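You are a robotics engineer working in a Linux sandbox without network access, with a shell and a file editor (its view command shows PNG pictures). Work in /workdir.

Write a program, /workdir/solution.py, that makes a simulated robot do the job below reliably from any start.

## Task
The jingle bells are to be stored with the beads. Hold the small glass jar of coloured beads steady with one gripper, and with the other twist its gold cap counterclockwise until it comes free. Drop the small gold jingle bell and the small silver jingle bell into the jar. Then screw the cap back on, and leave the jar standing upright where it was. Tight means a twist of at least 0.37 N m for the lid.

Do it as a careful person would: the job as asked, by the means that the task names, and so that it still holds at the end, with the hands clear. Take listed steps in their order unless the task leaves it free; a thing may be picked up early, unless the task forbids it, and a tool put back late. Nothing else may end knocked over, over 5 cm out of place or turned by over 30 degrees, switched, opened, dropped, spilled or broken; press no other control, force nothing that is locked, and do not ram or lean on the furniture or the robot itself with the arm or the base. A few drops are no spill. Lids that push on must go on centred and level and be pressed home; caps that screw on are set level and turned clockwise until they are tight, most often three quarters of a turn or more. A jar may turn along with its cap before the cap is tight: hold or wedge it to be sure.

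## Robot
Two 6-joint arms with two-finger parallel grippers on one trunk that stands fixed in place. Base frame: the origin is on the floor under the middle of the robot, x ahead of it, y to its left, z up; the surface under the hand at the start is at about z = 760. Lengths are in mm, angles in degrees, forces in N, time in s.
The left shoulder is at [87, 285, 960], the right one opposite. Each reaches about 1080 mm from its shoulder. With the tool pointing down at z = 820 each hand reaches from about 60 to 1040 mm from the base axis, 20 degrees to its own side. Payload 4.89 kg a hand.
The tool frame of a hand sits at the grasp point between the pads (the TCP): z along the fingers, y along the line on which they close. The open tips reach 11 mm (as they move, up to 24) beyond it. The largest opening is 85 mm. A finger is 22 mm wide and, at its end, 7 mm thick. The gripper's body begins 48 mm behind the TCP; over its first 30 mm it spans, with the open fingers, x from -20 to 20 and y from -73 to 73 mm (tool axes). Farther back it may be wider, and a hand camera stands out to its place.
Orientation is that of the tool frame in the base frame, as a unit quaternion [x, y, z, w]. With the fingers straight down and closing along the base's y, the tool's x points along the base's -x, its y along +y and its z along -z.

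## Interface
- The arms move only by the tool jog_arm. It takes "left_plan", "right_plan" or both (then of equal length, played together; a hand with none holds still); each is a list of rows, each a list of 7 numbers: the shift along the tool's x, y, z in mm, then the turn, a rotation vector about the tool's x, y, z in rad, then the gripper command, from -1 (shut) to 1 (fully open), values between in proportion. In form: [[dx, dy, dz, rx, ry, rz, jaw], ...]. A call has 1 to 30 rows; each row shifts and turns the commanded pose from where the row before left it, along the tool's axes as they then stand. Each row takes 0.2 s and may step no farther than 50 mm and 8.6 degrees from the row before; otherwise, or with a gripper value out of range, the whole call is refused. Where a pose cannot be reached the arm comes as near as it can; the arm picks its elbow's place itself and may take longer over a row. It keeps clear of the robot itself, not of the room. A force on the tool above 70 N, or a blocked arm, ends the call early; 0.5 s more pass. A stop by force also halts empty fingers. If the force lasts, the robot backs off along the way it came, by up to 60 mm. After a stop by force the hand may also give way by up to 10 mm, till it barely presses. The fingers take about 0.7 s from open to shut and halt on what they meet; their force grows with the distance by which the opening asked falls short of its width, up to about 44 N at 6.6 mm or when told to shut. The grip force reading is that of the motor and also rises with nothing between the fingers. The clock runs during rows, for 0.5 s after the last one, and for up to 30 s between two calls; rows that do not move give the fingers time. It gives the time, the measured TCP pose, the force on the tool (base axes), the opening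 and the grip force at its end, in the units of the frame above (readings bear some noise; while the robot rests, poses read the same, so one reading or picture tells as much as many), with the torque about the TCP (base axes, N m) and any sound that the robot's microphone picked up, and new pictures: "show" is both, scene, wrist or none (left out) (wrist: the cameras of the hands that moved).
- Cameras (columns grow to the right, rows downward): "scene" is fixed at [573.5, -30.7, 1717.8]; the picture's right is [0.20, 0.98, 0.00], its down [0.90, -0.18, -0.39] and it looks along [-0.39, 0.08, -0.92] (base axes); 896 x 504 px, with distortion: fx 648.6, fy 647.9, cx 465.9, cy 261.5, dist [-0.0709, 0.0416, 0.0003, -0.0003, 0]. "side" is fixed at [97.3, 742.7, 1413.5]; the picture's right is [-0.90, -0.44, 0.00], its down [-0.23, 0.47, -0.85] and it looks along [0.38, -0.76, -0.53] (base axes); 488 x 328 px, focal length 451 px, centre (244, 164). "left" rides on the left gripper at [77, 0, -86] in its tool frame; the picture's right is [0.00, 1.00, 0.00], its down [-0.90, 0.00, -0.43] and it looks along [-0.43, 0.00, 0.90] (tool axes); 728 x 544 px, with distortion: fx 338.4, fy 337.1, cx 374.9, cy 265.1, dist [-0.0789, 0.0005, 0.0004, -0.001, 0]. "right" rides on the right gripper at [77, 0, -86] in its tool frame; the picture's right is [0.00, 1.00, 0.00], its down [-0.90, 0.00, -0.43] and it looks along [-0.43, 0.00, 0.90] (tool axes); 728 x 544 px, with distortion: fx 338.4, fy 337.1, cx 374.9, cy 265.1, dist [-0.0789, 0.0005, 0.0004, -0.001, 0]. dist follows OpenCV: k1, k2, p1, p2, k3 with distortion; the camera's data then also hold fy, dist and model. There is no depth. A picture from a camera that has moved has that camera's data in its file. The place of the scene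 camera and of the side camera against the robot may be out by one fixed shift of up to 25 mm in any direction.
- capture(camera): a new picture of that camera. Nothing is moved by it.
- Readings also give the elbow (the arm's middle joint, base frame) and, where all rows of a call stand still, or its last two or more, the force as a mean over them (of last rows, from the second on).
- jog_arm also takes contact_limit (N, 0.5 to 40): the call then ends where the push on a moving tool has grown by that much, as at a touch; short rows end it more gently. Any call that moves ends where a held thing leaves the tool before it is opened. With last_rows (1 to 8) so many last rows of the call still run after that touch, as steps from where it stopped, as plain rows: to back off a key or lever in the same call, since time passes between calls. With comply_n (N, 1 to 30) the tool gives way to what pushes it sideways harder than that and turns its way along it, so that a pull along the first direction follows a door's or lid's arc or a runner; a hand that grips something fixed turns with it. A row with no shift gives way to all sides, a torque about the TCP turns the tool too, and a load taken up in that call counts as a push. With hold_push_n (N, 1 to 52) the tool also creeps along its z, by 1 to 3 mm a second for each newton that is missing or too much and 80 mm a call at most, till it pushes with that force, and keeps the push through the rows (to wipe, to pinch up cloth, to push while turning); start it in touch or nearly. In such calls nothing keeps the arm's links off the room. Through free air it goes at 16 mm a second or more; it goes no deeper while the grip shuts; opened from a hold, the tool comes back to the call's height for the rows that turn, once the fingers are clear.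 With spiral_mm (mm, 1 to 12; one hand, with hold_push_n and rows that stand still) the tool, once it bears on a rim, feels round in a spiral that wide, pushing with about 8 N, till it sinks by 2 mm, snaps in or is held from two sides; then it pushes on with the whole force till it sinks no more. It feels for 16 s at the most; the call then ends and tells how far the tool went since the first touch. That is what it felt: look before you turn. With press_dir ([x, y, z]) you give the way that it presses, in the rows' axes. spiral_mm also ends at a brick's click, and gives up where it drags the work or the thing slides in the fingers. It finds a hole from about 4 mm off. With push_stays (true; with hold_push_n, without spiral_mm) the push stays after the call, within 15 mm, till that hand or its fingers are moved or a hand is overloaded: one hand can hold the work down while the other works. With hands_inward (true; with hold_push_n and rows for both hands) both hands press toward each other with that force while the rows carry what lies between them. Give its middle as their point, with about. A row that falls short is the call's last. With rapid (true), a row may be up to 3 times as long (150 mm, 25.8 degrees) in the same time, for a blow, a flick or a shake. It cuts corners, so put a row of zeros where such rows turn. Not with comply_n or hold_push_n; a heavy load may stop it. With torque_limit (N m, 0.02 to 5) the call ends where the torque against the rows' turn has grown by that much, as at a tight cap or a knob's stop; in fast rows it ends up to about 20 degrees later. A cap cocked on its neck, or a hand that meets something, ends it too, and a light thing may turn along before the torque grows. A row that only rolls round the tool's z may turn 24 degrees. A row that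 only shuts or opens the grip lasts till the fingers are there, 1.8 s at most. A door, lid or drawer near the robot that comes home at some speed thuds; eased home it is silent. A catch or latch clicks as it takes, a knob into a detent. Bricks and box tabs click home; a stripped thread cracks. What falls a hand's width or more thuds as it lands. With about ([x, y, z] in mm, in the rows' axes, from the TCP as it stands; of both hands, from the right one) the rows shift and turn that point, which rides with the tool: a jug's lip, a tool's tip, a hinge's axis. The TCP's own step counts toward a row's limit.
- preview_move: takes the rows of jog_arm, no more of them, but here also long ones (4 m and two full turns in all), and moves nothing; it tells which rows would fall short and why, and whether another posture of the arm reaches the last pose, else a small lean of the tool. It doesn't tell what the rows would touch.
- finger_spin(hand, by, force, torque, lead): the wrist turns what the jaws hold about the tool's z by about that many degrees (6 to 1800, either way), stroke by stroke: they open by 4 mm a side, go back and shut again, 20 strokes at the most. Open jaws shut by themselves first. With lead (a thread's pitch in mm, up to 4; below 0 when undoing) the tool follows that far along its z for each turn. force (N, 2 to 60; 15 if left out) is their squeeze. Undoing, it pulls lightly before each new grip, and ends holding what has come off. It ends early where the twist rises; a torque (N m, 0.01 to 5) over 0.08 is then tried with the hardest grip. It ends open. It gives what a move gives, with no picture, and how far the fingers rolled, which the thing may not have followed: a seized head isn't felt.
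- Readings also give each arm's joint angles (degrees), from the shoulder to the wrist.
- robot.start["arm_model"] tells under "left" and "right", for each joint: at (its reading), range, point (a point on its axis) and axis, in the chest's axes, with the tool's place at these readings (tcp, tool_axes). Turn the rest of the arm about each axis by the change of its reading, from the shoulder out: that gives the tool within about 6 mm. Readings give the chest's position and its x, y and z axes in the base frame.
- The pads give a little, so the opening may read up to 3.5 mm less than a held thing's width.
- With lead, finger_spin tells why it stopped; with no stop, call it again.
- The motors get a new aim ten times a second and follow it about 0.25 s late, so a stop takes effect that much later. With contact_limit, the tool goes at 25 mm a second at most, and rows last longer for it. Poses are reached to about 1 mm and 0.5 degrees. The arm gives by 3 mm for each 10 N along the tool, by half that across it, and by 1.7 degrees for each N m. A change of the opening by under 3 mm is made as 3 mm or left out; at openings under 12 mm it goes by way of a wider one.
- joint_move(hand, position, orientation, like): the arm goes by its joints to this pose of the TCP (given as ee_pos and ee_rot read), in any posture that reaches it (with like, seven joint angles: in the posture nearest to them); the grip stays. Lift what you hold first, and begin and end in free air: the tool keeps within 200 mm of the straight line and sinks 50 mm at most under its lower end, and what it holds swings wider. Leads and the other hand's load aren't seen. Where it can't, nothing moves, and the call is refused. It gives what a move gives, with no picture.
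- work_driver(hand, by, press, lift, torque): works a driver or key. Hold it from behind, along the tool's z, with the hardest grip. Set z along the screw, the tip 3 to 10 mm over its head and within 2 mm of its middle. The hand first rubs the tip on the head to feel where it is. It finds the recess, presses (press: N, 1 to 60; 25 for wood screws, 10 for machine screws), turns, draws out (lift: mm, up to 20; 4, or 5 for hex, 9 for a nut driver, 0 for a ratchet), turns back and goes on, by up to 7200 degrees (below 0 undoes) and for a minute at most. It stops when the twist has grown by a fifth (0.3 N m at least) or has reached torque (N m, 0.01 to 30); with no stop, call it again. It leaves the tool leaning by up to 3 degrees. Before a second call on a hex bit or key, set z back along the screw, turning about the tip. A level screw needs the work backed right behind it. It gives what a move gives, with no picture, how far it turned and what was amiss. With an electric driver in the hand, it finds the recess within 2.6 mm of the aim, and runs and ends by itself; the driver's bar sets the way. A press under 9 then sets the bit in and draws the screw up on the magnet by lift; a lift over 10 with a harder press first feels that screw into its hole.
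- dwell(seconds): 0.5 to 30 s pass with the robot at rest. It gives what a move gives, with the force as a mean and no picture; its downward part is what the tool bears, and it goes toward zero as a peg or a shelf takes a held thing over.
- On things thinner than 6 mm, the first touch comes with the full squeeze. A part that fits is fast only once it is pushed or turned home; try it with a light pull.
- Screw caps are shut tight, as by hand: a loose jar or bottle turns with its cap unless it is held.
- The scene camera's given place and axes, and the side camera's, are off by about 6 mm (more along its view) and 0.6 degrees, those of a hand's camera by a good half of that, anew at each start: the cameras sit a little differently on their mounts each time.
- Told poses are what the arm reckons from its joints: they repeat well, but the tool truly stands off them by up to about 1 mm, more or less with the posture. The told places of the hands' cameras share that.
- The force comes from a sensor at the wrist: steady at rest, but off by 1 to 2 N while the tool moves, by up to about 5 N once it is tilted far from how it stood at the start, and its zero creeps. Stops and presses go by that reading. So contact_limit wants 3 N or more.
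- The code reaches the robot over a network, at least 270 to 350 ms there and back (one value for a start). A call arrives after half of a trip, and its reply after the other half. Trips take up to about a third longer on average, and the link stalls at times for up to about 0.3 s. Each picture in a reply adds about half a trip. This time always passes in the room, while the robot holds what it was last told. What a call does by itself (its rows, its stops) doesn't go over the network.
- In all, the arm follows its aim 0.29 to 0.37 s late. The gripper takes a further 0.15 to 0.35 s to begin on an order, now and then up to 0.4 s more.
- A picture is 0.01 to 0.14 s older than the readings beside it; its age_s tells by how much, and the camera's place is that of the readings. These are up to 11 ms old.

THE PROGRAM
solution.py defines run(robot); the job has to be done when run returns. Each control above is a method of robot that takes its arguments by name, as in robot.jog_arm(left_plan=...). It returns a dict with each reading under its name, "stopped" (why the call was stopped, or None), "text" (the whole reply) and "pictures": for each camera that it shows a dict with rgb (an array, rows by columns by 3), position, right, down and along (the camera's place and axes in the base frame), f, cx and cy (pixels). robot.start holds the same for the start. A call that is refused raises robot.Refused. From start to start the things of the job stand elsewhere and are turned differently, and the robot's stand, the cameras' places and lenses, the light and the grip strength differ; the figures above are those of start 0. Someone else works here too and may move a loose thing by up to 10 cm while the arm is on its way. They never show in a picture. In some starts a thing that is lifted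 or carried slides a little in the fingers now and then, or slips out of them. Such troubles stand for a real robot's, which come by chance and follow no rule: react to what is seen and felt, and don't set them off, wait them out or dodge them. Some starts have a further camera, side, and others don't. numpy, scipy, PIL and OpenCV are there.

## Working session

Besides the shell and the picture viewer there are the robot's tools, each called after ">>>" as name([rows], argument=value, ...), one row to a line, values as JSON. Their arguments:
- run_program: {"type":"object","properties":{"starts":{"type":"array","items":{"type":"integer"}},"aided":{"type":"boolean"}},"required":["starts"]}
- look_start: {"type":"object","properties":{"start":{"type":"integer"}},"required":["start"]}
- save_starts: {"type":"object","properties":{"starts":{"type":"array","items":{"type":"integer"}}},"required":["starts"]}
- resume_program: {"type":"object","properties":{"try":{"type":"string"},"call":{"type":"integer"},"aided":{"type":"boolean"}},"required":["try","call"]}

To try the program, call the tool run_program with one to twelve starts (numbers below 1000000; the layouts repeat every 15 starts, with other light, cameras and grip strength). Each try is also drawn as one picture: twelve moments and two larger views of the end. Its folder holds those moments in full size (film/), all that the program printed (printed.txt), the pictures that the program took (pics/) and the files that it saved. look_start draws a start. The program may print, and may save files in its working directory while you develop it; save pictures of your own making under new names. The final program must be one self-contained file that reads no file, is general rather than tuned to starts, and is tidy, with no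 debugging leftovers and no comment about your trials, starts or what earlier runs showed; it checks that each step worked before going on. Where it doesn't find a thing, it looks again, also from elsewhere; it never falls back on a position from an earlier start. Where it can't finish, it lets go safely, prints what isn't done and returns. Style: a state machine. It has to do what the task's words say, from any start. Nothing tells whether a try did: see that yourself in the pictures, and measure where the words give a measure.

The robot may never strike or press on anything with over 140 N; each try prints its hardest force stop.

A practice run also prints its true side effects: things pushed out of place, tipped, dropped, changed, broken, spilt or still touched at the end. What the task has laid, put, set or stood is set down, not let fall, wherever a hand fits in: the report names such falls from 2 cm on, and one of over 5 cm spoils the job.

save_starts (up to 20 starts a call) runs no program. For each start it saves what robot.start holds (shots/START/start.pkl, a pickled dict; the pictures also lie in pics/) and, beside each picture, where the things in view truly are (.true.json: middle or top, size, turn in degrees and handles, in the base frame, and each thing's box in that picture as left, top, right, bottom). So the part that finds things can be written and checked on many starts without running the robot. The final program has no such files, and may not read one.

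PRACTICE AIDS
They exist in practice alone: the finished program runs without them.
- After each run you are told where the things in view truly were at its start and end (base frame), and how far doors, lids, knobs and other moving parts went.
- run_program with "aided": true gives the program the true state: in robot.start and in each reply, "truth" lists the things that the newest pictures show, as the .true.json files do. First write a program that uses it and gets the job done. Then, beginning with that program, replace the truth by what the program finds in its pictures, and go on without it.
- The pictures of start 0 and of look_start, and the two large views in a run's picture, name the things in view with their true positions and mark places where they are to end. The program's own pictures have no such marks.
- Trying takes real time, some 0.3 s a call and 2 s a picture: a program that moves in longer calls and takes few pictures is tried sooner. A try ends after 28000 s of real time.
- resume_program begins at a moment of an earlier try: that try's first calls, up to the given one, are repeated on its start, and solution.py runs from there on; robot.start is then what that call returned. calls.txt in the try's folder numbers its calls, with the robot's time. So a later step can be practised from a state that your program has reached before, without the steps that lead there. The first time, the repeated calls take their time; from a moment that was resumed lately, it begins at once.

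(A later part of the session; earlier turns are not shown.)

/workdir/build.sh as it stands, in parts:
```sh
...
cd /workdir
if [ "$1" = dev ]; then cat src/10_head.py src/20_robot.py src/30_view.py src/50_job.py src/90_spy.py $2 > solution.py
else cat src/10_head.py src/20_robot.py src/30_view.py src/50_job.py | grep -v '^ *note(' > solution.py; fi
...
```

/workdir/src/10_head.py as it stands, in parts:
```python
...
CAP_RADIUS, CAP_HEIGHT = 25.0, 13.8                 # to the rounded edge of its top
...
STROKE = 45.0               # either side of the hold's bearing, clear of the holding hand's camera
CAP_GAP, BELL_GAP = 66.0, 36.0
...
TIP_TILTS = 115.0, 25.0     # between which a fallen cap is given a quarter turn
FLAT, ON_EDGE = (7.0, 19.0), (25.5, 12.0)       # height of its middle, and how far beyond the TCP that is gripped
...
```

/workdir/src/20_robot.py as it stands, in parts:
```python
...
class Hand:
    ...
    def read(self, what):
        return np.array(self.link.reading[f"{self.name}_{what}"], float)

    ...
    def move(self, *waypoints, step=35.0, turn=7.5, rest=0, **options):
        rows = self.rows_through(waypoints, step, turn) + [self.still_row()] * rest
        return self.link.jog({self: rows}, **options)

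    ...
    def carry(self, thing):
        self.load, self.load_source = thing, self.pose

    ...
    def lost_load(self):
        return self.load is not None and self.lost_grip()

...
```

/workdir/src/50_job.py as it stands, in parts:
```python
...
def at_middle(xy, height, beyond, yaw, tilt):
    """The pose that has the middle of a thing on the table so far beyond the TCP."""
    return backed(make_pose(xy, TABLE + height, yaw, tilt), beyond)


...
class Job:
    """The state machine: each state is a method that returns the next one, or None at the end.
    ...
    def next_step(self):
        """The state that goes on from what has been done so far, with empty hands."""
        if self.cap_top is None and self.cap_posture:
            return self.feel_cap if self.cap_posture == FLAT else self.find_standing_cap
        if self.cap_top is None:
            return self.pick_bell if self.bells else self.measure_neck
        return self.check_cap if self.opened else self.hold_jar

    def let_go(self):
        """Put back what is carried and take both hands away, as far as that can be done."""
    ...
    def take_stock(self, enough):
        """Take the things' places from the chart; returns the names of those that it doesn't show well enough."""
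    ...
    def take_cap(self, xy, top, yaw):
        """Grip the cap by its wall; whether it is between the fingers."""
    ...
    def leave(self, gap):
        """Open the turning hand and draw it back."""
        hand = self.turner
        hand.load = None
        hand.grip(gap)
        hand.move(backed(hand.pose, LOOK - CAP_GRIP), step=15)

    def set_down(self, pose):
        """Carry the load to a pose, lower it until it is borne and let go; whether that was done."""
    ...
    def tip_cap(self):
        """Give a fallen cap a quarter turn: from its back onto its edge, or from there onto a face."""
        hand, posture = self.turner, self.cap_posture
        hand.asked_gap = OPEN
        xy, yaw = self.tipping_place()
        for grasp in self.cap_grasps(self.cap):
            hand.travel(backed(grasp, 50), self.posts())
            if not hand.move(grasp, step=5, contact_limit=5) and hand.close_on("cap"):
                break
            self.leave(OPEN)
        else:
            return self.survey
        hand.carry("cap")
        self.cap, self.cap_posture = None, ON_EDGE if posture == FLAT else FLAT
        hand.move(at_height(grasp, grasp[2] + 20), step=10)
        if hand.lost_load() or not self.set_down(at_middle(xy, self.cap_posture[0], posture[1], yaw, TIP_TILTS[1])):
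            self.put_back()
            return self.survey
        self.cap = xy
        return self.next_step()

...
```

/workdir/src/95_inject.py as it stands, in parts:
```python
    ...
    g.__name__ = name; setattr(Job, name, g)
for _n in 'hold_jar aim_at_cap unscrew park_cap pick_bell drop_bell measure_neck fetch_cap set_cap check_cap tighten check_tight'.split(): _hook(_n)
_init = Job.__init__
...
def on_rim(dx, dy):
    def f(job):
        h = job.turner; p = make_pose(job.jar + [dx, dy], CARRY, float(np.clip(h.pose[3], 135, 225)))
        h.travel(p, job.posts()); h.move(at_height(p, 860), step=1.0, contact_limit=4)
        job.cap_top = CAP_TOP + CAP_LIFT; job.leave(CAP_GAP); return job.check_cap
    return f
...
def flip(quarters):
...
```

>>> run_program(starts=[0,1,2,12,6,11,3,10], aided=true)

```text
start 0: the program ran to its end; ended at 580 s after 263 calls; force stops 0; side effects: none; picture: runs/019_start0/film.png
truly, at the start (base frame, mm): bead jar middle [354.0, 61.0, 804.0], turned 30.0 degrees; jingle bell middle [337.0, 204.0, 770.0], turned 94.0 degrees; jingle bell middle [407.0, -121.0, 770.0], turned -121.0 degrees; ornament stand middle [572.0, -180.0, 864.0], turned 90.0 degrees; bead bowl middle [468.0, 0.0, 783.0], turned 90.0 degrees; pipe cleaner middle [603.0, 278.0, 763.0]; pipe cleaner middle [632.0, 277.0, 763.0]; gift box lid middle [720.0, -180.0, 769.0], turned 93.0 degrees; lid middle [354.0, 61.0, 844.0], turned 29.0 degrees; star ornament middle [536.0, -345.0, 762.0], turned 110.0 degrees; rubber stamp middle [720.0, -330.0, 799.0], turned 158.0 degrees; coiling dowel middle [685.0, 230.0, 765.0], turned 94.0 degrees
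truly, at the end (base frame, mm): bead jar middle [351.0, 61.0, 804.0], turned 29.0 degrees; jingle bell middle [362.0, 51.0, 792.0], turned 124.0 degrees; jingle bell middle [351.0, 62.0, 798.0], turned -121.0 degrees; sponge middle [550.0, -450.0, 776.0]; star ornament middle [536.0, -345.0, 762.0], turned 110.0 degrees; pipe cleaner middle [603.0, 278.0, 763.0]; pipe cleaner middle [632.0, 277.0, 763.0]
Both bells are in the jar, and its cap is on with 0.62 N m.
OPEN tip_cap survey find_standing_cap tip_cap feel_cap tip_cap find_standing_cap tip_cap feel_cap BELL BELL CAP CLOSE

start 1: the program ran to its end; ended at 520 s after 239 calls; force stops 0; side effects: none; picture: runs/019_start1/film.png
truly, at the start (base frame, mm): bead jar middle [397.0, 154.0, 804.0], turned -45.0 degrees; jingle bell middle [369.0, -10.0, 770.0], turned -97.0 degrees; jingle bell middle [340.0, 54.0, 770.0], turned -64.0 degrees; lid middle [397.0, 154.0, 844.0], turned -45.0 degrees; pipe cleaner middle [603.0, 228.0, 763.0]; pipe cleaner middle [632.0, 227.0, 763.0]; yarn ball middle [629.0, 629.0, 806.0], turned 110.0 degrees; ornament stand middle [572.0, -230.0, 864.0], turned 90.0 degrees; bead bowl middle [667.0, -50.0, 783.0], turned 90.0 degrees; coiling dowel middle [685.0, 180.0, 765.0], turned 94.0 degrees; yarn end middle [687.0, 602.0, 776.0]
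truly, at the end (base frame, mm): bead jar middle [396.0, 155.0, 804.0], turned -46.0 degrees; jingle bell middle [390.0, 145.0, 789.0], turned 79.0 degrees; jingle bell middle [410.0, 155.0, 796.0], turned 76.0 degrees; sponge middle [550.0, -500.0, 776.0]; star ornament middle [536.0, -395.0, 762.0], turned 110.0 degrees; yarn ball middle [629.0, 629.0, 806.0], turned 110.0 degrees; lid middle [396.0, 155.0, 844.0], turned -96.0 degrees; ornament stand middle [572.0, -230.0, 864.0], turned 90.0 degrees; yarn end middle [687.0, 602.0, 776.0]; rubber stamp middle [720.0, -380.0, 799.0], turned 158.0 degrees
Both bells are in the jar, and its cap is on with 0.63 N m.
OPEN tip_cap survey find_standing_cap tip_cap feel_cap tip_cap find_standing_cap tip_cap feel_cap BELL BELL CAP CLOSE

start 2: the program ran to its end; ended at 518 s after 237 calls; force stops 0; side effects: none; picture: runs/019_start2/film.png
truly, at the start (base frame, mm): bead jar middle [307.0, 48.0, 804.0], turned -154.0 degrees; jingle bell middle [367.0, -218.0, 770.0], turned -112.0 degrees; jingle bell middle [323.0, -33.0, 770.0], turned 11.0 degrees; rubber stamp middle [770.0, -330.0, 799.0], turned 158.0 degrees; sponge middle [600.0, -450.0, 776.0]; star ornament middle [586.0, -345.0, 762.0], turned 110.0 degrees; pipe cleaner middle [653.0, 278.0, 763.0]; pipe cleaner middle [682.0, 277.0, 763.0]; ink pad middle [770.0, -450.0, 768.0], turned 90.0 degrees; coiling dowel middle [735.0, 230.0, 765.0], turned 94.0 degrees; bead bowl middle [694.0, 0.0, 783.0], turned 90.0 degrees; wooden base middle [820.0, 190.0, 765.0], turned 90.0 degrees; ornament stand middle [622.0, -180.0, 864.0], turned 90.0 degrees; gift box lid middle [770.0, -180.0, 769.0], turned 93.0 degrees; mini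 pom-pom middle [827.0, 44.0, 771.0], turned 152.0 degrees; mini pom-pom middle [816.0, 30.0, 771.0], turned 126.0 degrees
truly, at the end (base frame, mm): bead jar middle [304.0, 48.0, 804.0], turned -155.0 degrees; jingle bell middle [296.0, 52.0, 791.0], turned -14.0 degrees; jingle bell middle [300.0, 36.0, 796.0], turned 121.0 degrees; sponge middle [600.0, -450.0, 776.0]; star ornament middle [586.0, -345.0, 762.0], turned 110.0 degrees; yarn ball middle [679.0, 679.0, 806.0], turned 110.0 degrees
Both bells are in the jar, and its cap is on with 0.61 N m.
OPEN BELL BELL tip_cap find_standing_cap tip_cap feel_cap tip_cap find_standing_cap tip_cap feel_cap CAP CLOSE

start 12: the program ran to its end; ended at 538 s after 241 calls; force stops 0; side effects: none; picture: runs/019_start12/film.png
truly, at the start (base frame, mm): bead jar middle [228.0, -148.0, 804.0], turned -69.0 degrees; jingle bell middle [251.0, 31.0, 770.0], turned 164.0 degrees; jingle bell middle [214.0, -3.0, 770.0], turned 93.0 degrees; sponge middle [550.0, -500.0, 776.0]; rubber stamp middle [720.0, -380.0, 799.0], turned 158.0 degrees; star ornament middle [536.0, -395.0, 762.0], turned 110.0 degrees; ink pad middle [720.0, -500.0, 768.0], turned 90.0 degrees; bead bowl middle [598.0, -50.0, 783.0], turned 90.0 degrees; ornament stand middle [572.0, -230.0, 864.0], turned 90.0 degrees; gift box lid middle [720.0, -230.0, 769.0], turned 93.0 degrees; lid middle [228.0, -148.0, 844.0], turned -69.0 degrees; ruled index card middle [890.0, -450.0, 761.0], turned 79.0 degrees; pipe cleaner middle [603.0, 228.0, 763.0]; gift box middle [840.0, -230.0, 795.0], turned 90.0 degrees
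truly, at the end (base frame, mm): bead jar middle [228.0, -148.0, 804.0], turned -68.0 degrees; jingle bell middle [222.0, -157.0, 791.0], turned -100.0 degrees; jingle bell middle [244.0, -157.0, 794.0], turned 16.0 degrees; sponge middle [550.0, -500.0, 776.0]; star ornament middle [536.0, -395.0, 762.0], turned 110.0 degrees; ornament stand middle [572.0, -230.0, 864.0], turned 90.0 degrees; lid middle [228.0, -148.0, 844.0], turned 44.0 degrees; rubber stamp middle [720.0, -380.0, 799.0], turned 158.0 degrees
Both bells are in the jar, and its cap is on with 0.64 N m.
OPEN tip_cap find_standing_cap tip_cap feel_cap tip_cap find_standing_cap tip_cap feel_cap BELL BELL CAP CLOSE

start 6: the program ran to its end; ended at 407 s after 182 calls; force stops 0; side effects: none; picture: runs/019_start6/film.png
truly, at the start (base frame, mm): bead jar middle [283.0, 97.0, 804.0], turned -104.0 degrees; jingle bell middle [322.0, -87.0, 770.0], turned 0.0 degrees; jingle bell middle [441.0, -29.0, 770.0], turned 132.0 degrees; pipe cleaner middle [632.0, 377.0, 763.0]; pipe cleaner middle [603.0, 378.0, 763.0]; coiling dowel middle [685.0, 330.0, 765.0], turned 94.0 degrees; star ornament middle [536.0, -245.0, 762.0], turned 110.0 degrees; ornament stand middle [572.0, -80.0, 864.0], turned 90.0 degrees; wooden base middle [770.0, 290.0, 765.0], turned 90.0 degrees; sponge middle [550.0, -350.0, 776.0]; rubber stamp middle [720.0, -230.0, 799.0], turned 158.0 degrees; gift box lid middle [720.0, -80.0, 769.0], turned 93.0 degrees
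truly, at the end (base frame, mm): bead jar middle [282.0, 95.0, 804.0], turned -104.0 degrees; jingle bell middle [271.0, 95.0, 791.0], turned -61.0 degrees; jingle bell middle [297.0, 103.0, 795.0], turned 50.0 degrees; sponge middle [550.0, -350.0, 776.0]; pipe cleaner middle [603.0, 378.0, 763.0]; pipe cleaner middle [632.0, 377.0, 763.0]; star ornament middle [536.0, -245.0, 762.0], turned 110.0 degrees; coiling dowel middle [685.0, 330.0, 765.0], turned 94.0 degrees
The cap slipped out of the fingers; looking for it.
Both bells are in the jar, and its cap is on with 0.60 N m.
OPEN park_cap recover_load survey feel_cap BELL BELL CAP CLOSE

start 11: the program ran to its end; ended at 615 s after 272 calls; force stops 0; side effects: none; picture: runs/019_start11/film.png
truly, at the start (base frame, mm): bead jar middle [418.0, 203.0, 804.0], turned 165.0 degrees; jingle bell middle [291.0, 136.0, 770.0], turned -6.0 degrees; jingle bell middle [318.0, 49.0, 770.0], turned -73.0 degrees; bead bowl middle [667.0, 0.0, 783.0], turned 90.0 degrees; lid middle [418.0, 203.0, 844.0], turned 165.0 degrees; ornament stand middle [572.0, -180.0, 864.0], turned 90.0 degrees; mini pom-pom middle [758.0, 15.0, 771.0], turned 105.0 degrees; yarn ball middle [629.0, 679.0, 806.0], turned 110.0 degrees; mini pom-pom middle [766.0, 30.0, 771.0], turned 126.0 degrees; mini pom-pom middle [776.0, 11.0, 771.0], turned 110.0 degrees; mini pom-pom middle [777.0, 44.0, 771.0], turned 152.0 degrees; mini pom-pom middle [783.0, 28.0, 771.0], turned 94.0 degrees; mini pom-pom middle [796.0, 16.0, 771.0], turned 133.0 degrees; pom-pom tray middle [790.0, 5.0, 771.0], turned 90.0 degrees; mini pom-pom middle [795.0, 41.0, 771.0], turned 148.0 degrees; mini pom-pom middle [797.0, -12.0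, 771.0], turned 127.0 degrees
truly, at the end (base frame, mm): bead jar middle [418.0, 204.0, 804.0], turned 164.0 degrees; jingle bell middle [416.0, 215.0, 789.0], turned 31.0 degrees; jingle bell middle [429.0, 194.0, 796.0], turned -154.0 degrees; sponge middle [550.0, -450.0, 776.0]; lid middle [418.0, 204.0, 844.0], turned 91.0 degrees; star ornament middle [536.0, -345.0, 762.0], turned 110.0 degrees; yarn ball middle [629.0, 679.0, 806.0], turned 110.0 degrees; pipe cleaner middle [603.0, 278.0, 763.0]; pipe cleaner middle [632.0, 277.0, 763.0]
Both bells are in the jar, and its cap is on with 0.65 N m.
OPEN tip_cap find_standing_cap tip_cap feel_cap tip_cap survey feel_cap tip_cap find_standing_cap tip_cap feel_cap BELL BELL CAP CLOSE

start 3: the program ran to its end; ended at 638 s after 291 calls; force stops 0; side effects: none; picture: runs/019_start3/film.png
truly, at the start (base frame, mm): bead jar middle [314.0, 204.0, 804.0], turned -111.0 degrees; jingle bell middle [389.0, 92.0, 770.0], turned 56.0 degrees; jingle bell middle [295.0, -191.0, 770.0], turned -71.0 degrees; bead bowl middle [659.0, -50.0, 783.0], turned 90.0 degrees; ornament stand middle [622.0, -230.0, 864.0], turned 90.0 degrees; yarn ball middle [679.0, 629.0, 806.0], turned 110.0 degrees; mini pom-pom middle [808.0, -35.0, 771.0], turned 105.0 degrees; gift box lid middle [770.0, -230.0, 769.0], turned 93.0 degrees; mini pom-pom middle [816.0, -20.0, 771.0], turned 126.0 degrees; yarn end middle [737.0, 602.0, 776.0]; mini pom-pom middle [826.0, -39.0, 771.0], turned 110.0 degrees; mini pom-pom middle [827.0, -6.0, 771.0], turned 152.0 degrees; mini pom-pom middle [833.0, -22.0, 771.0], turned 94.0 degrees; lid middle [314.0, 204.0, 844.0], turned -111.0 degrees; pom-pom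 tray middle [840.0, -45.0, 771.0], turned 90.0 degrees; mini pom-pom middle [847.0, -62.0, 771.0], turned 127.0 degrees
truly, at the end (base frame, mm): bead jar middle [314.0, 204.0, 804.0], turned -111.0 degrees; jingle bell middle [303.0, 205.0, 789.0], turned -8.0 degrees; jingle bell middle [327.0, 194.0, 794.0], turned -83.0 degrees; sponge middle [600.0, -500.0, 776.0]; lid middle [314.0, 204.0, 844.0], turned 141.0 degrees; star ornament middle [586.0, -395.0, 762.0], turned 110.0 degrees; yarn ball middle [679.0, 629.0, 806.0], turned 110.0 degrees
The cap slipped out of the fingers; looking for it.
The cap slipped out of the fingers; looking for it.
Both bells are in the jar, and its cap is on with 0.64 N m.
OPEN park_cap recover_load survey feel_cap tip_cap find_standing_cap tip_cap feel_cap BELL BELL measure_neck fetch_cap set_cap recover_load survey feel_cap measure_neck fetch_cap set_cap park_cap CAP CLOSE

start 10: the program ran to its end; ended at 1032 s after 457 calls; force stops 0; side effects: none; picture: runs/019_start10/film.png
truly, at the start (base frame, mm): bead jar middle [468.0, 157.0, 804.0], turned -90.0 degrees; jingle bell middle [326.0, -118.0, 770.0], turned -147.0 degrees; jingle bell middle [325.0, -5.0, 770.0], turned 143.0 degrees; lid middle [468.0, 157.0, 844.0], turned -91.0 degrees; bead bowl middle [497.0, 0.0, 783.0], turned 90.0 degrees; pipe cleaner middle [653.0, 278.0, 763.0]; pipe cleaner middle [682.0, 277.0, 763.0]; ornament stand middle [622.0, -180.0, 864.0], turned 90.0 degrees; coiling dowel middle [735.0, 230.0, 765.0], turned 94.0 degrees
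truly, at the end (base frame, mm): bead jar middle [468.0, 157.0, 804.0], turned -90.0 degrees; jingle bell middle [457.0, 155.0, 791.0], turned 155.0 degrees; jingle bell middle [479.0, 151.0, 793.0], turned 32.0 degrees; sponge middle [600.0, -450.0, 776.0]; star ornament middle [586.0, -345.0, 762.0], turned 110.0 degrees; lid middle [468.0, 157.0, 844.0], turned 16.0 degrees; yarn ball middle [679.0, 679.0, 806.0], turned 110.0 degrees
truly, parts that move: brown first winding arch turns from 0 (shut) to 120 (open) degrees: 0 at the start, 0 to 0 on the way, 0 at the end
The cap slipped out of the fingers; looking for it.
Both bells are in the jar, and its cap is on with 0.61 N m.
OPEN BELL BELL measure_neck tip_cap survey find_standing_cap tip_cap survey find_standing_cap tip_cap survey find_standing_cap tip_cap survey find_standing_cap tip_cap survey find_standing_cap tip_cap survey find_standing_cap tip_cap feel_cap tip_cap find_standing_cap tip_cap feel_cap measure_neck fetch_cap set_cap recover_load survey find_standing_cap tip_cap feel_cap CAP CLOSE
```

```bash
cd /workdir && awk '/INJECT before/{f=1} f' runs/019_start10/log.txt | awk '/== survey/{s=1} /== find_st|== tip|== feel/{s=0} !s || /take_stock|== survey/' | sed -E 's/ T \[[^]]*\]//; s/array//g; s/\.([0-9])[0-9]+/.\1/g; s/ +/ /g' | cut -c1-150 | sed -n '18,75p'
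```

```text
 MOVED lid 0 [363.0, 158.0, 768.0] -> [363.0, 158.0, 787.0] tilt 0
 #98 230s l n25 [344.3, 221.0, 818.7] yaw 239.8 F [-0.6, 0.2, 2.0] gap 50.6 
 MOVED lid 0 [363.0, 158.0, 787.0] -> [336.0, 206.0, 811.0] tilt 90
 #99 232s l n3 [344.2, 220.9, 806.4] yaw 239.8 F [0.1, 0.4, 1.8] gap 50.6 
 MOVED lid 0 [336.0, 206.0, 811.0] -> [336.0, 206.0, 799.0] tilt 90
 #100 235s l n16 [344.6, 221.1, 792.7] yaw 239.8 F [0.3, -0.1, 2.2] gap 50.6 stopped in row 12 (left hand): the force on the tool changed by as much a
 MOVED lid 0 [336.0, 206.0, 799.0] -> [336.0, 206.0, 785.0] tilt 90
 #101 236s l n1 [344.6, 221.1, 792.7] yaw 239.8 F [0.0, 0.0, 1.8] gap 65.9 
 MOVED lid 0 [336.0, 206.0, 785.0] -> [333.0, 208.0, 785.0] tilt 90
 #102 238s l n4 [367.5, 260.4, 813.9] yaw 239.9 F [-0.2, 0.6, 0.9] gap 65.9 
== survey
 -> take_stock [] [465.8, 157.0] [331.6, 208.3] (25.5, 12.0) {}
== find_standing_cap
 #116 270s r n10 [397.8, -479.4, 1080.7] yaw 179.9 F [0.3, -0.3, -0.1] gap 84.8 
 -> cap_grasps [([327.2, 205.8, 796.3, 210. ,
 115. ]), ([334.1, 203.9, 796.3, 300. ,
 115. ])]
 #117 274s l n13 [301.2, 191.7, 859.5] yaw 210.0 F [0.3, 0.8, -0.5] gap 84.8 
 -> sight [334.3, 208.5]
== tip_cap
 -> tipping_place [([334.2 , 208.4]), np.int64(240)]
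 -> cap_grasps [([329.9, 205.9, 796.3, 210. ,
 115. ]), ([336.8, 204.1, 796.3, 300. ,
 115. ])]
 #119 278s l n3 [311.6, 195.9, 841.5] yaw 210.0 F [0.5, 1.0, 0.0] gap 84.8 
 #120 281s l n11 [329.6, 206.0, 796.5] yaw 210.0 F [0.4, 0.5, -0.1] gap 84.8 
 #121 283s l n1 [329.5, 206.0, 796.4] yaw 210.0 F [0.3, 0.6, 0.0] gap 50.9 
 #122 285s l n2 [329.5, 206.2, 816.5] yaw 210.0 F [0.7, 0.4, -0.8] gap 50.9 
 MOVED lid 0 [333.0, 209.0, 785.0] -> [333.0, 209.0, 805.0] tilt 91
 #123 288s l n14 [339.9, 217.7, 817.0] yaw 239.8 F [0.3, 0.5, 1.7] gap 50.9 
 MOVED lid 0 [333.0, 209.0, 805.0] -> [334.0, 208.0, 813.0] tilt 149
 #124 291s l n7 [339.5, 218.0, 784.2] yaw 239.8 F [0.1, 0.8, 1.8] gap 50.9 
 MOVED lid 0 [334.0, 208.0, 813.0] -> [334.0, 208.0, 780.0] tilt 149
 #125 292s l n16 [339.5, 218.0, 783.7] yaw 239.9 F [0.4, 0.5, 2.5] gap 50.9 stopped in row 3 (left hand): the force on the tool changed by as much as 
 #126 297s l n17 [329.5, 205.7, 821.7] yaw 210.4 F [0.3, 1.0, -0.8] gap 50.9 
 MOVED lid 0 [334.0, 208.0, 779.0] -> [333.0, 208.0, 810.0] tilt 90
 #127 298s l n3 [329.4, 205.5, 808.1] yaw 210.4 F [0.3, 0.3, -0.2] gap 50.9 
 MOVED lid 0 [333.0, 208.0, 810.0] -> [333.0, 208.0, 797.0] tilt 90
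 #128 301s l n16 [329.5, 205.4, 796.5] yaw 210.3 F [0.3, 0.4, 0.2] gap 50.9 stopped in row 10 (left hand): the force on the tool changed by as much as
 MOVED lid 0 [333.0, 208.0, 797.0] -> [333.0, 208.0, 785.0] tilt 90
 #129 303s l n1 [329.6, 205.5, 796.5] yaw 210.3 F [0.2, 0.7, -0.1] gap 65.9 
 #130 305s l n4 [311.4, 195.4, 841.7] yaw 210.3 F [0.1, 1.0, -0.8] gap 65.9 
== survey
 -> take_stock [] [465.8, 156.9] [331.0, 208.4] (25.5, 12.0) {}
== find_standing_cap
 #144 334s r n10 [397.2, -479.0, 1080.7] yaw 179.9 F [0.0, -0.4, 0.3] gap 84.8 
 -> cap_grasps [([326.6, 205.9, 796.3, 210. ,
 115. ]), ([333.5, 204.0, 796.3, 300. ,
 115. ])]
 #145 338s l n13 [301.5, 191.9, 860.5] yaw 209.8 F [0.2, 0.2, -0.3] gap 84.8 
 -> sight [333.7, 208.7]
== tip_cap
 -> tipping_place [([333.7 , 208.7]), np.int64(240)]
 -> cap_grasps [([329.3, 206.2, 796.3, 210. ,
 115. ]), ([336.2, 204.3, 796.3, 300. ,
 115. ])]
 #147 341s l n3 [311.1, 196.3, 841.6] yaw 209.8 F [0.6, 0.1, -0.2] gap 84.8 
 #148 344s l n11 [329.2, 206.7, 796.6] yaw 209.8 F [0.1, 0.3, -0.6] gap 84.8 
```

```bash
cd /workdir && awk '/== tip_cap/{n++} n==3' runs/019_start11/log.txt | sed -E 's/ T \[[^]]*\]//; s/array//g; s/\.([0-9])[0-9]+/.\1/g; s/ +/ /g' | cut -c1-150 | head -14; echo; awk '/== set_cap/{n++} n==2' runs/019_start3/log.txt | sed -E 's/ T \[[^]]*\]//; s/array//g; s/\.([0-9])[0-9]+/.\1/g; s/ +/ /g' | cut -c1-150 | head -14
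```

```text
== tip_cap
 -> tipping_place [([411.9, 40.1]), np.int64(210)]
 -> cap_grasps [([407.8, 47.0, 784.2, 120. ,
 115. ]), ([418.8, 44.1, 784.2, 30. ,
 115. ])]
 #102 244s l n5 [397.8, 65.2, 829.7] yaw 119.9 F [0.6, -1.2, 1.0] gap 85.2 
 #103 247s l n11 [408.0, 47.2, 784.2] yaw 119.9 F [0.6, -0.8, 0.6] gap 85.2 
 #104 250s l n1 [407.9, 47.3, 784.3] yaw 119.9 F [0.4, -0.7, 1.1] gap 50.0 
 #105 251s l n2 [408.0, 47.4, 804.9] yaw 119.9 F [0.2, -0.4, 0.4] gap 38.8 stopped in row 2 (left hand): the held thing left the tool; the commanded p
 #106 254s l n1 [408.0, 47.4, 804.8] yaw 119.9 F [0.3, -0.7, 0.6] gap 66.0 
 #107 255s l n4 [396.8, 65.9, 849.8] yaw 119.9 F [1.0, -1.1, 0.1] gap 66.0 
== survey
 #108 260s l n19 [399.4, 480.2, 1080.5] yaw 180.2 F [0.1, -0.5, -0.1] gap 85.2 
 #109 264s l n11 [469.2, 199.2, 1080.4] yaw 180.0 F [-0.1, 0.1, -0.3] gap 85.2 

== set_cap
 #194 430s l n18 [312.2, 202.9, 882.8] yaw 225.3 F [0.3, 0.3, -0.3] gap 50.0 
 MOVED lid 0 [363.0, 174.0, 779.0] -> [313.0, 203.0, 873.0] tilt 0
set_cap [1.8, 0.7] 0.7 7.2
== park_cap
 -> parking_pose [331.3, 306.9, 783.8, 225.0, 90.0]
 #196 434s l n8 [330.7, 306.4, 883.0] yaw 225.4 F [0.4, -0.5, -0.2] gap 50.0 
 MOVED lid 0 [313.0, 203.0, 873.0] -> [331.0, 307.0, 874.0] tilt 0
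 #197 438s l n18 [331.8, 306.5, 795.2] yaw 225.0 F [0.2, 0.2, -0.4] gap 50.0 
 MOVED lid 0 [331.0, 307.0, 874.0] -> [332.0, 307.0, 786.0] tilt 0
 #198 442s l n16 [331.6, 306.4, 781.5] yaw 225.0 F [0.8, 0.4, -0.1] gap 50.0 stopped in row 12 (left hand): the force on the tool changed by as much a
 MOVED lid 0 [332.0, 307.0, 786.0] -> [332.0, 307.0, 772.0] tilt 0
 #199 444s l n1 [331.4, 306.5, 781.3] yaw 225.0 F [0.6, 0.1, -0.8] gap 65.7 
 MOVED lid 0 [332.0, 307.0, 772.0] -> [332.0, 307.0, 767.0] tilt 0
```

```bash
cd /workdir && python3 - <<'E'
p='src/50_job.py'; s=open(p).read()
s=s.replace('''        if hand.lost_load() or not self.set_down(at_middle(xy, self.cap_posture[0], posture[1], yaw, TIP_TILTS[1])):
''','''        height = max(self.cap_posture[0], CAP_HEIGHT)       # held askew, a flat cap meets the table sooner
        if hand.lost_load() or not self.set_down(at_middle(xy, height, posture[1], yaw, TIP_TILTS[1])):
''')
s=s.replace('''            return self.check_cap
        self.cap_top = None
        hand.carry("cap")''','''            return self.check_cap
        self.cap_top, self.cap_posture = None, FLAT
        hand.carry("cap")''')
open(p,'w').write(s)
p='src/95_inject.py'; s=open(p).read()
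s=s.replace("for _n in 'hold_jar aim","for _n in 'survey hold_jar aim")
s+='''def all_sweeps(job):
    def ts(enough):
        r = Job.take_stock(job, enough)
        if enough > 1: return ['x']
        del job.take_stock; return r
    job.take_stock = ts
def undo(job):
    h = job.turner; job.take_cap(job.jar, job.cap_top, job.bearing - STROKE); h.move(h.pose, rest=2); idle = h.read('torque')[2]; T = []
    for k in range(16):
        h.move(h.pose + [0, 0, 0, 1.5, 0], rest=2); T.append(round(float(idle - h.read('torque')[2]), 2))
    print('twist', job.twist, 'undo', T); job.leave(CAP_GAP); job.twist = 0.0
'''
open(p,'w').write(s)
E
cat > tmp/f2.py <<'E'
FAULTS = {
 (354,61): [('before','survey',all_sweeps), ('before','check_tight',undo)],
 (397,154): [('before','set_cap',on_rim(4,3)), ('slip','drop_bell',lambda d,z: d<60 and z>870)],
 (228,-148): [('before','survey',all_sweeps), ('before','hold_jar',swap), ('slip','drop_bell',lambda d,z: d<100 and z>860)],
 (468,157): [('before','fetch_cap',flip(1)), ('before','check_tight',undo)],
 (397,225): [('slip','unscrew',lambda d,z: z>876), ('slip','drop_bell',lambda d,z: d<25)],
 (257,137): [('slip','park_cap',lambda d,z: d>30), ('slip','drop_bell',lambda d,z: z>850)],
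 (293,-21): [('slip','set_cap',lambda d,z: d<20), ('slip','drop_bell',lambda d,z: d<45)],
 (411,141): [('before','survey',all_sweeps), ('slip','set_cap',lambda d,z: d<2 and z<880), ('before','hold_jar',swap)],
}
E
./build.sh dev "src/95_inject.py tmp/f2.py"
```

```text
(no output)
```

>>> run_program(starts=[0,1,12,10,4,5,8,7], aided=true)

```text
start 0: the program ran to its end; ended at 725 s after 337 calls; force stops 0; side effects: none; picture: runs/020_start0/film.png
truly, at the start (base frame, mm): bead jar middle [354.0, 61.0, 804.0], turned 30.0 degrees; jingle bell middle [337.0, 204.0, 770.0], turned 94.0 degrees; jingle bell middle [407.0, -121.0, 770.0], turned -121.0 degrees; ornament stand middle [572.0, -180.0, 864.0], turned 90.0 degrees; bead bowl middle [468.0, 0.0, 783.0], turned 90.0 degrees; pipe cleaner middle [603.0, 278.0, 763.0]; pipe cleaner middle [632.0, 277.0, 763.0]; gift box lid middle [720.0, -180.0, 769.0], turned 93.0 degrees; lid middle [354.0, 61.0, 844.0], turned 29.0 degrees; star ornament middle [536.0, -345.0, 762.0], turned 110.0 degrees; rubber stamp middle [720.0, -330.0, 799.0], turned 158.0 degrees; coiling dowel middle [685.0, 230.0, 765.0], turned 94.0 degrees
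truly, at the end (base frame, mm): bead jar middle [349.0, 62.0, 804.0], turned 28.0 degrees; jingle bell middle [359.0, 59.0, 791.0], turned 151.0 degrees; jingle bell middle [337.0, 62.0, 795.0], turned 150.0 degrees; sponge middle [550.0, -450.0, 776.0]; star ornament middle [536.0, -345.0, 762.0], turned 110.0 degrees; pipe cleaner middle [603.0, 278.0, 763.0]; pipe cleaner middle [632.0, 277.0, 763.0]
twist 0.61 undo [0.41, 0.68, 0.65, 0.65, 0.62, 0.58, 0.54, 0.49, 0.43, 0.39, 0.34, 0.31, 0.27, 0.18, 0.14, 0.12]
Both bells are in the jar, and its cap is on with 0.70 N m.
OPEN BELL BELL CAP hold_jar aim_at_cap tighten check_tight unscrew park_cap CAP CLOSE

start 1: the program ran to its end; ended at 519 s after 250 calls; force stops 0; side effects: none; picture: runs/020_start1/film.png
truly, at the start (base frame, mm): bead jar middle [397.0, 154.0, 804.0], turned -45.0 degrees; jingle bell middle [369.0, -10.0, 770.0], turned -97.0 degrees; jingle bell middle [340.0, 54.0, 770.0], turned -64.0 degrees; lid middle [397.0, 154.0, 844.0], turned -45.0 degrees; pipe cleaner middle [603.0, 228.0, 763.0]; pipe cleaner middle [632.0, 227.0, 763.0]; yarn ball middle [629.0, 629.0, 806.0], turned 110.0 degrees; ornament stand middle [572.0, -230.0, 864.0], turned 90.0 degrees; bead bowl middle [667.0, -50.0, 783.0], turned 90.0 degrees; coiling dowel middle [685.0, 180.0, 765.0], turned 94.0 degrees; yarn end middle [687.0, 602.0, 776.0]
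truly, at the end (base frame, mm): bead jar middle [397.0, 157.0, 804.0], turned -46.0 degrees; jingle bell middle [393.0, 146.0, 790.0], turned 137.0 degrees; jingle bell middle [415.0, 165.0, 796.0], turned -18.0 degrees; sponge middle [550.0, -500.0, 776.0]; star ornament middle [536.0, -395.0, 762.0], turned 110.0 degrees; yarn ball middle [629.0, 629.0, 806.0], turned 110.0 degrees; lid middle [397.0, 157.0, 844.0], turned 50.0 degrees; ornament stand middle [572.0, -230.0, 864.0], turned 90.0 degrees; yarn end middle [687.0, 602.0, 776.0]; rubber stamp middle [720.0, -380.0, 799.0], turned 158.0 degrees
The bell slipped out of the fingers; looking for it.
Both bells are in the jar, and its cap is on with 0.65 N m.
OPEN pick_bell drop_bell recover_load survey feel_cap BELL BELL measure_neck fetch_cap check_cap survey feel_cap CAP CLOSE

start 12: the program ran to its end; ended at 495 s after 229 calls; force stops 0; side effects: none; picture: runs/020_start12/film.png
truly, at the start (base frame, mm): bead jar middle [228.0, -148.0, 804.0], turned -69.0 degrees; jingle bell middle [251.0, 31.0, 770.0], turned 164.0 degrees; jingle bell middle [214.0, -3.0, 770.0], turned 93.0 degrees; sponge middle [550.0, -500.0, 776.0]; rubber stamp middle [720.0, -380.0, 799.0], turned 158.0 degrees; star ornament middle [536.0, -395.0, 762.0], turned 110.0 degrees; ink pad middle [720.0, -500.0, 768.0], turned 90.0 degrees; bead bowl middle [598.0, -50.0, 783.0], turned 90.0 degrees; ornament stand middle [572.0, -230.0, 864.0], turned 90.0 degrees; gift box lid middle [720.0, -230.0, 769.0], turned 93.0 degrees; lid middle [228.0, -148.0, 844.0], turned -69.0 degrees; ruled index card middle [890.0, -450.0, 761.0], turned 79.0 degrees; pipe cleaner middle [603.0, 228.0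, 763.0]; gift box middle [840.0, -230.0, 795.0], turned 90.0 degrees
truly, at the end (base frame, mm): bead jar middle [227.0, -148.0, 804.0], turned -68.0 degrees; jingle bell middle [219.0, -153.0, 792.0], turned -44.0 degrees; jingle bell middle [239.0, -154.0, 795.0], turned -25.0 degrees; sponge middle [550.0, -500.0, 776.0]; star ornament middle [536.0, -395.0, 762.0], turned 110.0 degrees; ornament stand middle [572.0, -230.0, 864.0], turned 90.0 degrees; lid middle [227.0, -148.0, 844.0], turned 72.0 degrees; rubber stamp middle [720.0, -380.0, 799.0], turned 158.0 degrees
The bell slipped out of the fingers; looking for it.
Both bells are in the jar, and its cap is on with 0.65 N m.
OPEN pick_bell drop_bell recover_load survey feel_cap BELL BELL CAP CLOSE

start 10: the program ran to its end; ended at 867 s after 396 calls; force stops 0; side effects: none; picture: runs/020_start10/film.png
truly, at the start (base frame, mm): bead jar middle [468.0, 157.0, 804.0], turned -90.0 degrees; jingle bell middle [326.0, -118.0, 770.0], turned -147.0 degrees; jingle bell middle [325.0, -5.0, 770.0], turned 143.0 degrees; lid middle [468.0, 157.0, 844.0], turned -91.0 degrees; bead bowl middle [497.0, 0.0, 783.0], turned 90.0 degrees; pipe cleaner middle [653.0, 278.0, 763.0]; pipe cleaner middle [682.0, 277.0, 763.0]; ornament stand middle [622.0, -180.0, 864.0], turned 90.0 degrees; coiling dowel middle [735.0, 230.0, 765.0], turned 94.0 degrees
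truly, at the end (base frame, mm): bead jar middle [469.0, 157.0, 804.0], turned -91.0 degrees; jingle bell middle [458.0, 155.0, 791.0], turned 155.0 degrees; jingle bell middle [474.0, 154.0, 797.0], turned 175.0 degrees; sponge middle [600.0, -450.0, 776.0]; star ornament middle [586.0, -345.0, 762.0], turned 110.0 degrees; lid middle [469.0, 157.0, 844.0], turned -88.0 degrees; yarn ball middle [679.0, 679.0, 806.0], turned 110.0 degrees; pipe cleaner middle [653.0, 278.0, 763.0]
truly, parts that move: brown first winding arch turns from 0 (shut) to 120 (open) degrees: 0 at the start, 0 to 0 on the way, 0 at the end
twist 0.65 undo [0.31, 0.65, 0.6, 0.55, 0.5, 0.45, 0.39, 0.36, 0.31, 0.26, 0.22, 0.17, 0.11, 0.07, 0.02, 0.02]
Both bells are in the jar, and its cap is on with 0.64 N m.
OPEN BELL BELL measure_neck tip_cap survey find_standing_cap tip_cap feel_cap tip_cap find_standing_cap tip_cap feel_cap CAP hold_jar aim_at_cap tighten check_tight unscrew park_cap CAP CLOSE

start 4: the program ran to its end; ended at 561 s after 244 calls; force stops 0; side effects: none; picture: runs/020_start4/film.png
truly, at the start (base frame, mm): bead jar middle [397.0, 225.0, 804.0], turned -76.0 degrees; jingle bell middle [297.0, -220.0, 770.0], turned 47.0 degrees; jingle bell middle [344.0, -139.0, 770.0], turned 157.0 degrees; bead bowl middle [550.0, -91.0, 783.0], turned 90.0 degrees; ornament stand middle [572.0, -230.0, 864.0], turned 90.0 degrees; yarn ball middle [629.0, 629.0, 806.0], turned 110.0 degrees; gift box lid middle [720.0, -230.0, 769.0], turned 93.0 degrees; mini pom-pom middle [758.0, -35.0, 771.0], turned 105.0 degrees; yarn end middle [687.0, 602.0, 776.0]; mini pom-pom middle [766.0, -20.0, 771.0], turned 126.0 degrees; mini pom-pom middle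 [776.0, -39.0, 771.0], turned 110.0 degrees; mini pom-pom middle [783.0, -22.0, 771.0], turned 94.0 degrees; mini pom-pom middle [777.0, -6.0, 771.0], turned 152.0 degrees; mini pom-pom middle [797.0, -62.0, 771.0], turned 127.0 degrees; lid middle [397.0, 225.0, 844.0], turned -76.0 degrees; pom-pom tray middle [790.0, -45.0, 771.0], turned 90.0 degrees
truly, at the end (base frame, mm): bead jar middle [397.0, 225.0, 804.0], turned -78.0 degrees; jingle bell middle [388.0, 220.0, 789.0], turned 170.0 degrees; jingle bell middle [415.0, 218.0, 796.0], turned 17.0 degrees; sponge middle [550.0, -500.0, 776.0]; lid middle [397.0, 225.0, 844.0], turned 17.0 degrees; star ornament middle [536.0, -395.0, 762.0], turned 110.0 degrees; ornament stand middle [572.0, -230.0, 864.0], turned 90.0 degrees
The cap slipped out of the fingers; looking for it.
The bell slipped out of the fingers; looking for it.
Both bells are in the jar, and its cap is on with 0.64 N m.
OPEN recover_load survey check_cap hold_jar aim_at_cap unscrew park_cap pick_bell drop_bell recover_load survey feel_cap BELL BELL CAP CLOSE

start 5: the program ran to its end; ended at 1054 s after 459 calls; force stops 0; side effects: bead jar/cap on the floor; picture: runs/020_start5/film.png
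truly, at the start (base frame, mm): bead jar middle [257.0, 137.0, 804.0], turned 177.0 degrees; jingle bell middle [311.0, 9.0, 770.0], turned -29.0 degrees; jingle bell middle [352.0, -145.0, 770.0], turned -142.0 degrees; bead bowl middle [502.0, 0.0, 783.0], turned 90.0 degrees; ornament stand middle [572.0, -180.0, 864.0], turned 90.0 degrees; gift box lid middle [720.0, -180.0, 769.0], turned 93.0 degrees; mini pom-pom middle [758.0, 16.0, 771.0], turned 105.0 degrees; pipe cleaner middle [603.0, 278.0, 763.0]; mini pom-pom middle [766.0, 31.0, 771.0], turned 126.0 degrees; mini pom-pom middle [776.0, 11.0, 771.0], turned 110.0 degrees; pipe cleaner middle [632.0, 278.0, 763.0]; mini pom-pom middle [783.0, 29.0, 771.0], turned 94.0 degrees; mini pom-pom middle [797.0, -11.0, 771.0], turned 127.0 degrees; mini pom-pom middle [777.0, 44.0, 771.0], turned 152.0 degrees; pom-pom tray middle [790.0, 5.0, 771.0], turned 90.0 degrees; mini pom-pom middle [796.0, 16.0, 771.0], turned 133.0 degrees
truly, at the end (base frame, mm): bead jar middle [257.0, 137.0, 804.0], turned 177.0 degrees; jingle bell middle [311.0, 9.0, 770.0], turned -29.0 degrees; jingle bell middle [352.0, -145.0, 770.0], turned -142.0 degrees; sponge middle [571.0, -464.0, 776.0]; star ornament middle [536.0, -345.0, 762.0], turned 110.0 degrees; yarn ball middle [628.0, 679.0, 806.0], turned 110.0 degrees; pipe cleaner middle [603.0, 278.0, 763.0]; pipe cleaner middle [632.0, 278.0, 763.0]; yarn end middle [686.0, 652.0, 776.0]
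The cap slipped out of the fingers; looking for it.
Stopped: survey keeps failing.
Not done: the gold bell isn't in the jar; the silver bell isn't in the jar; the cap isn't screwed on tight.
OPEN park_cap recover_load survey find_standing_cap tip_cap survey find_standing_cap tip_cap survey find_standing_cap tip_cap survey find_standing_cap tip_cap survey find_standing_cap tip_cap survey find_standing_cap tip_cap survey find_standing_cap tip_cap survey find_standing_cap tip_cap survey find_standing_cap tip_cap survey find_standing_cap tip_cap survey find_standing_cap tip_cap survey find_standing_cap tip_cap survey find_standing_cap tip_cap

start 8: the program ran to its end; ended at 515 s after 244 calls; force stops 0; side effects: none; picture: runs/020_start8/film.png
truly, at the start (base frame, mm): bead jar middle [293.0, -21.0, 804.0], turned -95.0 degrees; jingle bell middle [310.0, 34.0, 770.0], turned -179.0 degrees; jingle bell middle [419.0, -70.0, 770.0], turned 123.0 degrees; pipe cleaner middle [653.0, 278.0, 763.0]; ornament stand middle [622.0, -180.0, 864.0], turned 90.0 degrees; pipe cleaner middle [682.0, 277.0, 763.0]; star ornament middle [586.0, -345.0, 762.0], turned 110.0 degrees; coiling dowel middle [735.0, 230.0, 765.0], turned 94.0 degrees; sponge middle [600.0, -450.0, 776.0]; rubber stamp middle [770.0, -330.0, 799.0], turned 158.0 degrees; gift box lid middle [770.0, -180.0, 769.0], turned 93.0 degrees; bead bowl middle [501.0, 0.0, 783.0], turned 90.0 degrees; wooden base middle [820.0, 190.0, 765.0], turned 90.0 degrees; lid middle [293.0, -21.0, 844.0], turned -95.0 degrees; ink pad middle [770.0, -450.0, 768.0], turned 90.0 degrees
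truly, at the end (base frame, mm): bead jar middle [293.0, -21.0, 804.0], turned -95.0 degrees; jingle bell middle [282.0, -23.0, 790.0], turned -158.0 degrees; jingle bell middle [300.0, -27.0, 794.0], turned -116.0 degrees; sponge middle [600.0, -450.0, 776.0]; star ornament middle [586.0, -345.0, 762.0], turned 110.0 degrees; yarn ball middle [679.0, 679.0, 806.0], turned 110.0 degrees
The bell slipped out of the fingers; looking for it.
The cap slipped out of the fingers; looking for it.
Both bells are in the jar, and its cap is on with 0.65 N m.
OPEN pick_bell drop_bell recover_load survey feel_cap BELL BELL measure_neck fetch_cap set_cap recover_load survey feel_cap CAP CLOSE

start 7: the program ran to its end; ended at 101 s after 50 calls; force stops 0; side effects: none; picture: runs/020_start7/film.png
truly, at the start (base frame, mm): bead jar middle [411.0, 141.0, 804.0], turned 95.0 degrees; jingle bell middle [441.0, -73.0, 770.0], turned 101.0 degrees; jingle bell middle [246.0, -248.0, 770.0], turned -92.0 degrees; pipe cleaner middle [603.0, 228.0, 763.0]; pipe cleaner middle [632.0, 227.0, 763.0]; lid middle [411.0, 141.0, 844.0], turned 95.0 degrees; coiling dowel middle [685.0, 180.0, 765.0], turned 94.0 degrees; ornament stand middle [572.0, -230.0, 864.0], turned 90.0 degrees; bead bowl middle [599.0, -50.0, 783.0], turned 90.0 degrees; wooden base middle [770.0, 140.0, 765.0], turned 90.0 degrees; gift box lid middle [720.0, -230.0, 769.0], turned 93.0 degrees; yarn ball middle [629.0, 629.0, 806.0], turned 110.0 degrees; brown first winding arch middle [892.0, 300.0, 769.0], turned to 0.0 degrees (shut 0.0, open 120.0); yarn end middle [687.0, 602.0, 776.0]
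truly, at the end (base frame, mm): bead jar middle [411.0, 141.0, 804.0], turned 95.0 degrees; jingle bell middle [441.0, -73.0, 770.0], turned 101.0 degrees; jingle bell middle [246.0, -248.0, 770.0], turned -92.0 degrees; sponge middle [550.0, -500.0, 776.0]; star ornament middle [536.0, -395.0, 762.0], turned 110.0 degrees; yarn ball middle [629.0, 629.0, 806.0], turned 110.0 degrees; lid middle [411.0, 141.0, 844.0], turned 95.0 degrees; ornament stand middle [572.0, -230.0, 864.0], turned 90.0 degrees; yarn end middle [687.0, 602.0, 776.0]; rubber stamp middle [720.0, -380.0, 799.0], turned 158.0 degrees
truly, parts that move: brown first winding arch turns from 0 (shut) to 120 (open) degrees: 0 at the start, 0 to 0 on the way, 0 at the end
Stopped: there is no room to hold the jar.
Not done: the gold bell isn't in the jar; the silver bell isn't in the jar.
survey hold_jar
```

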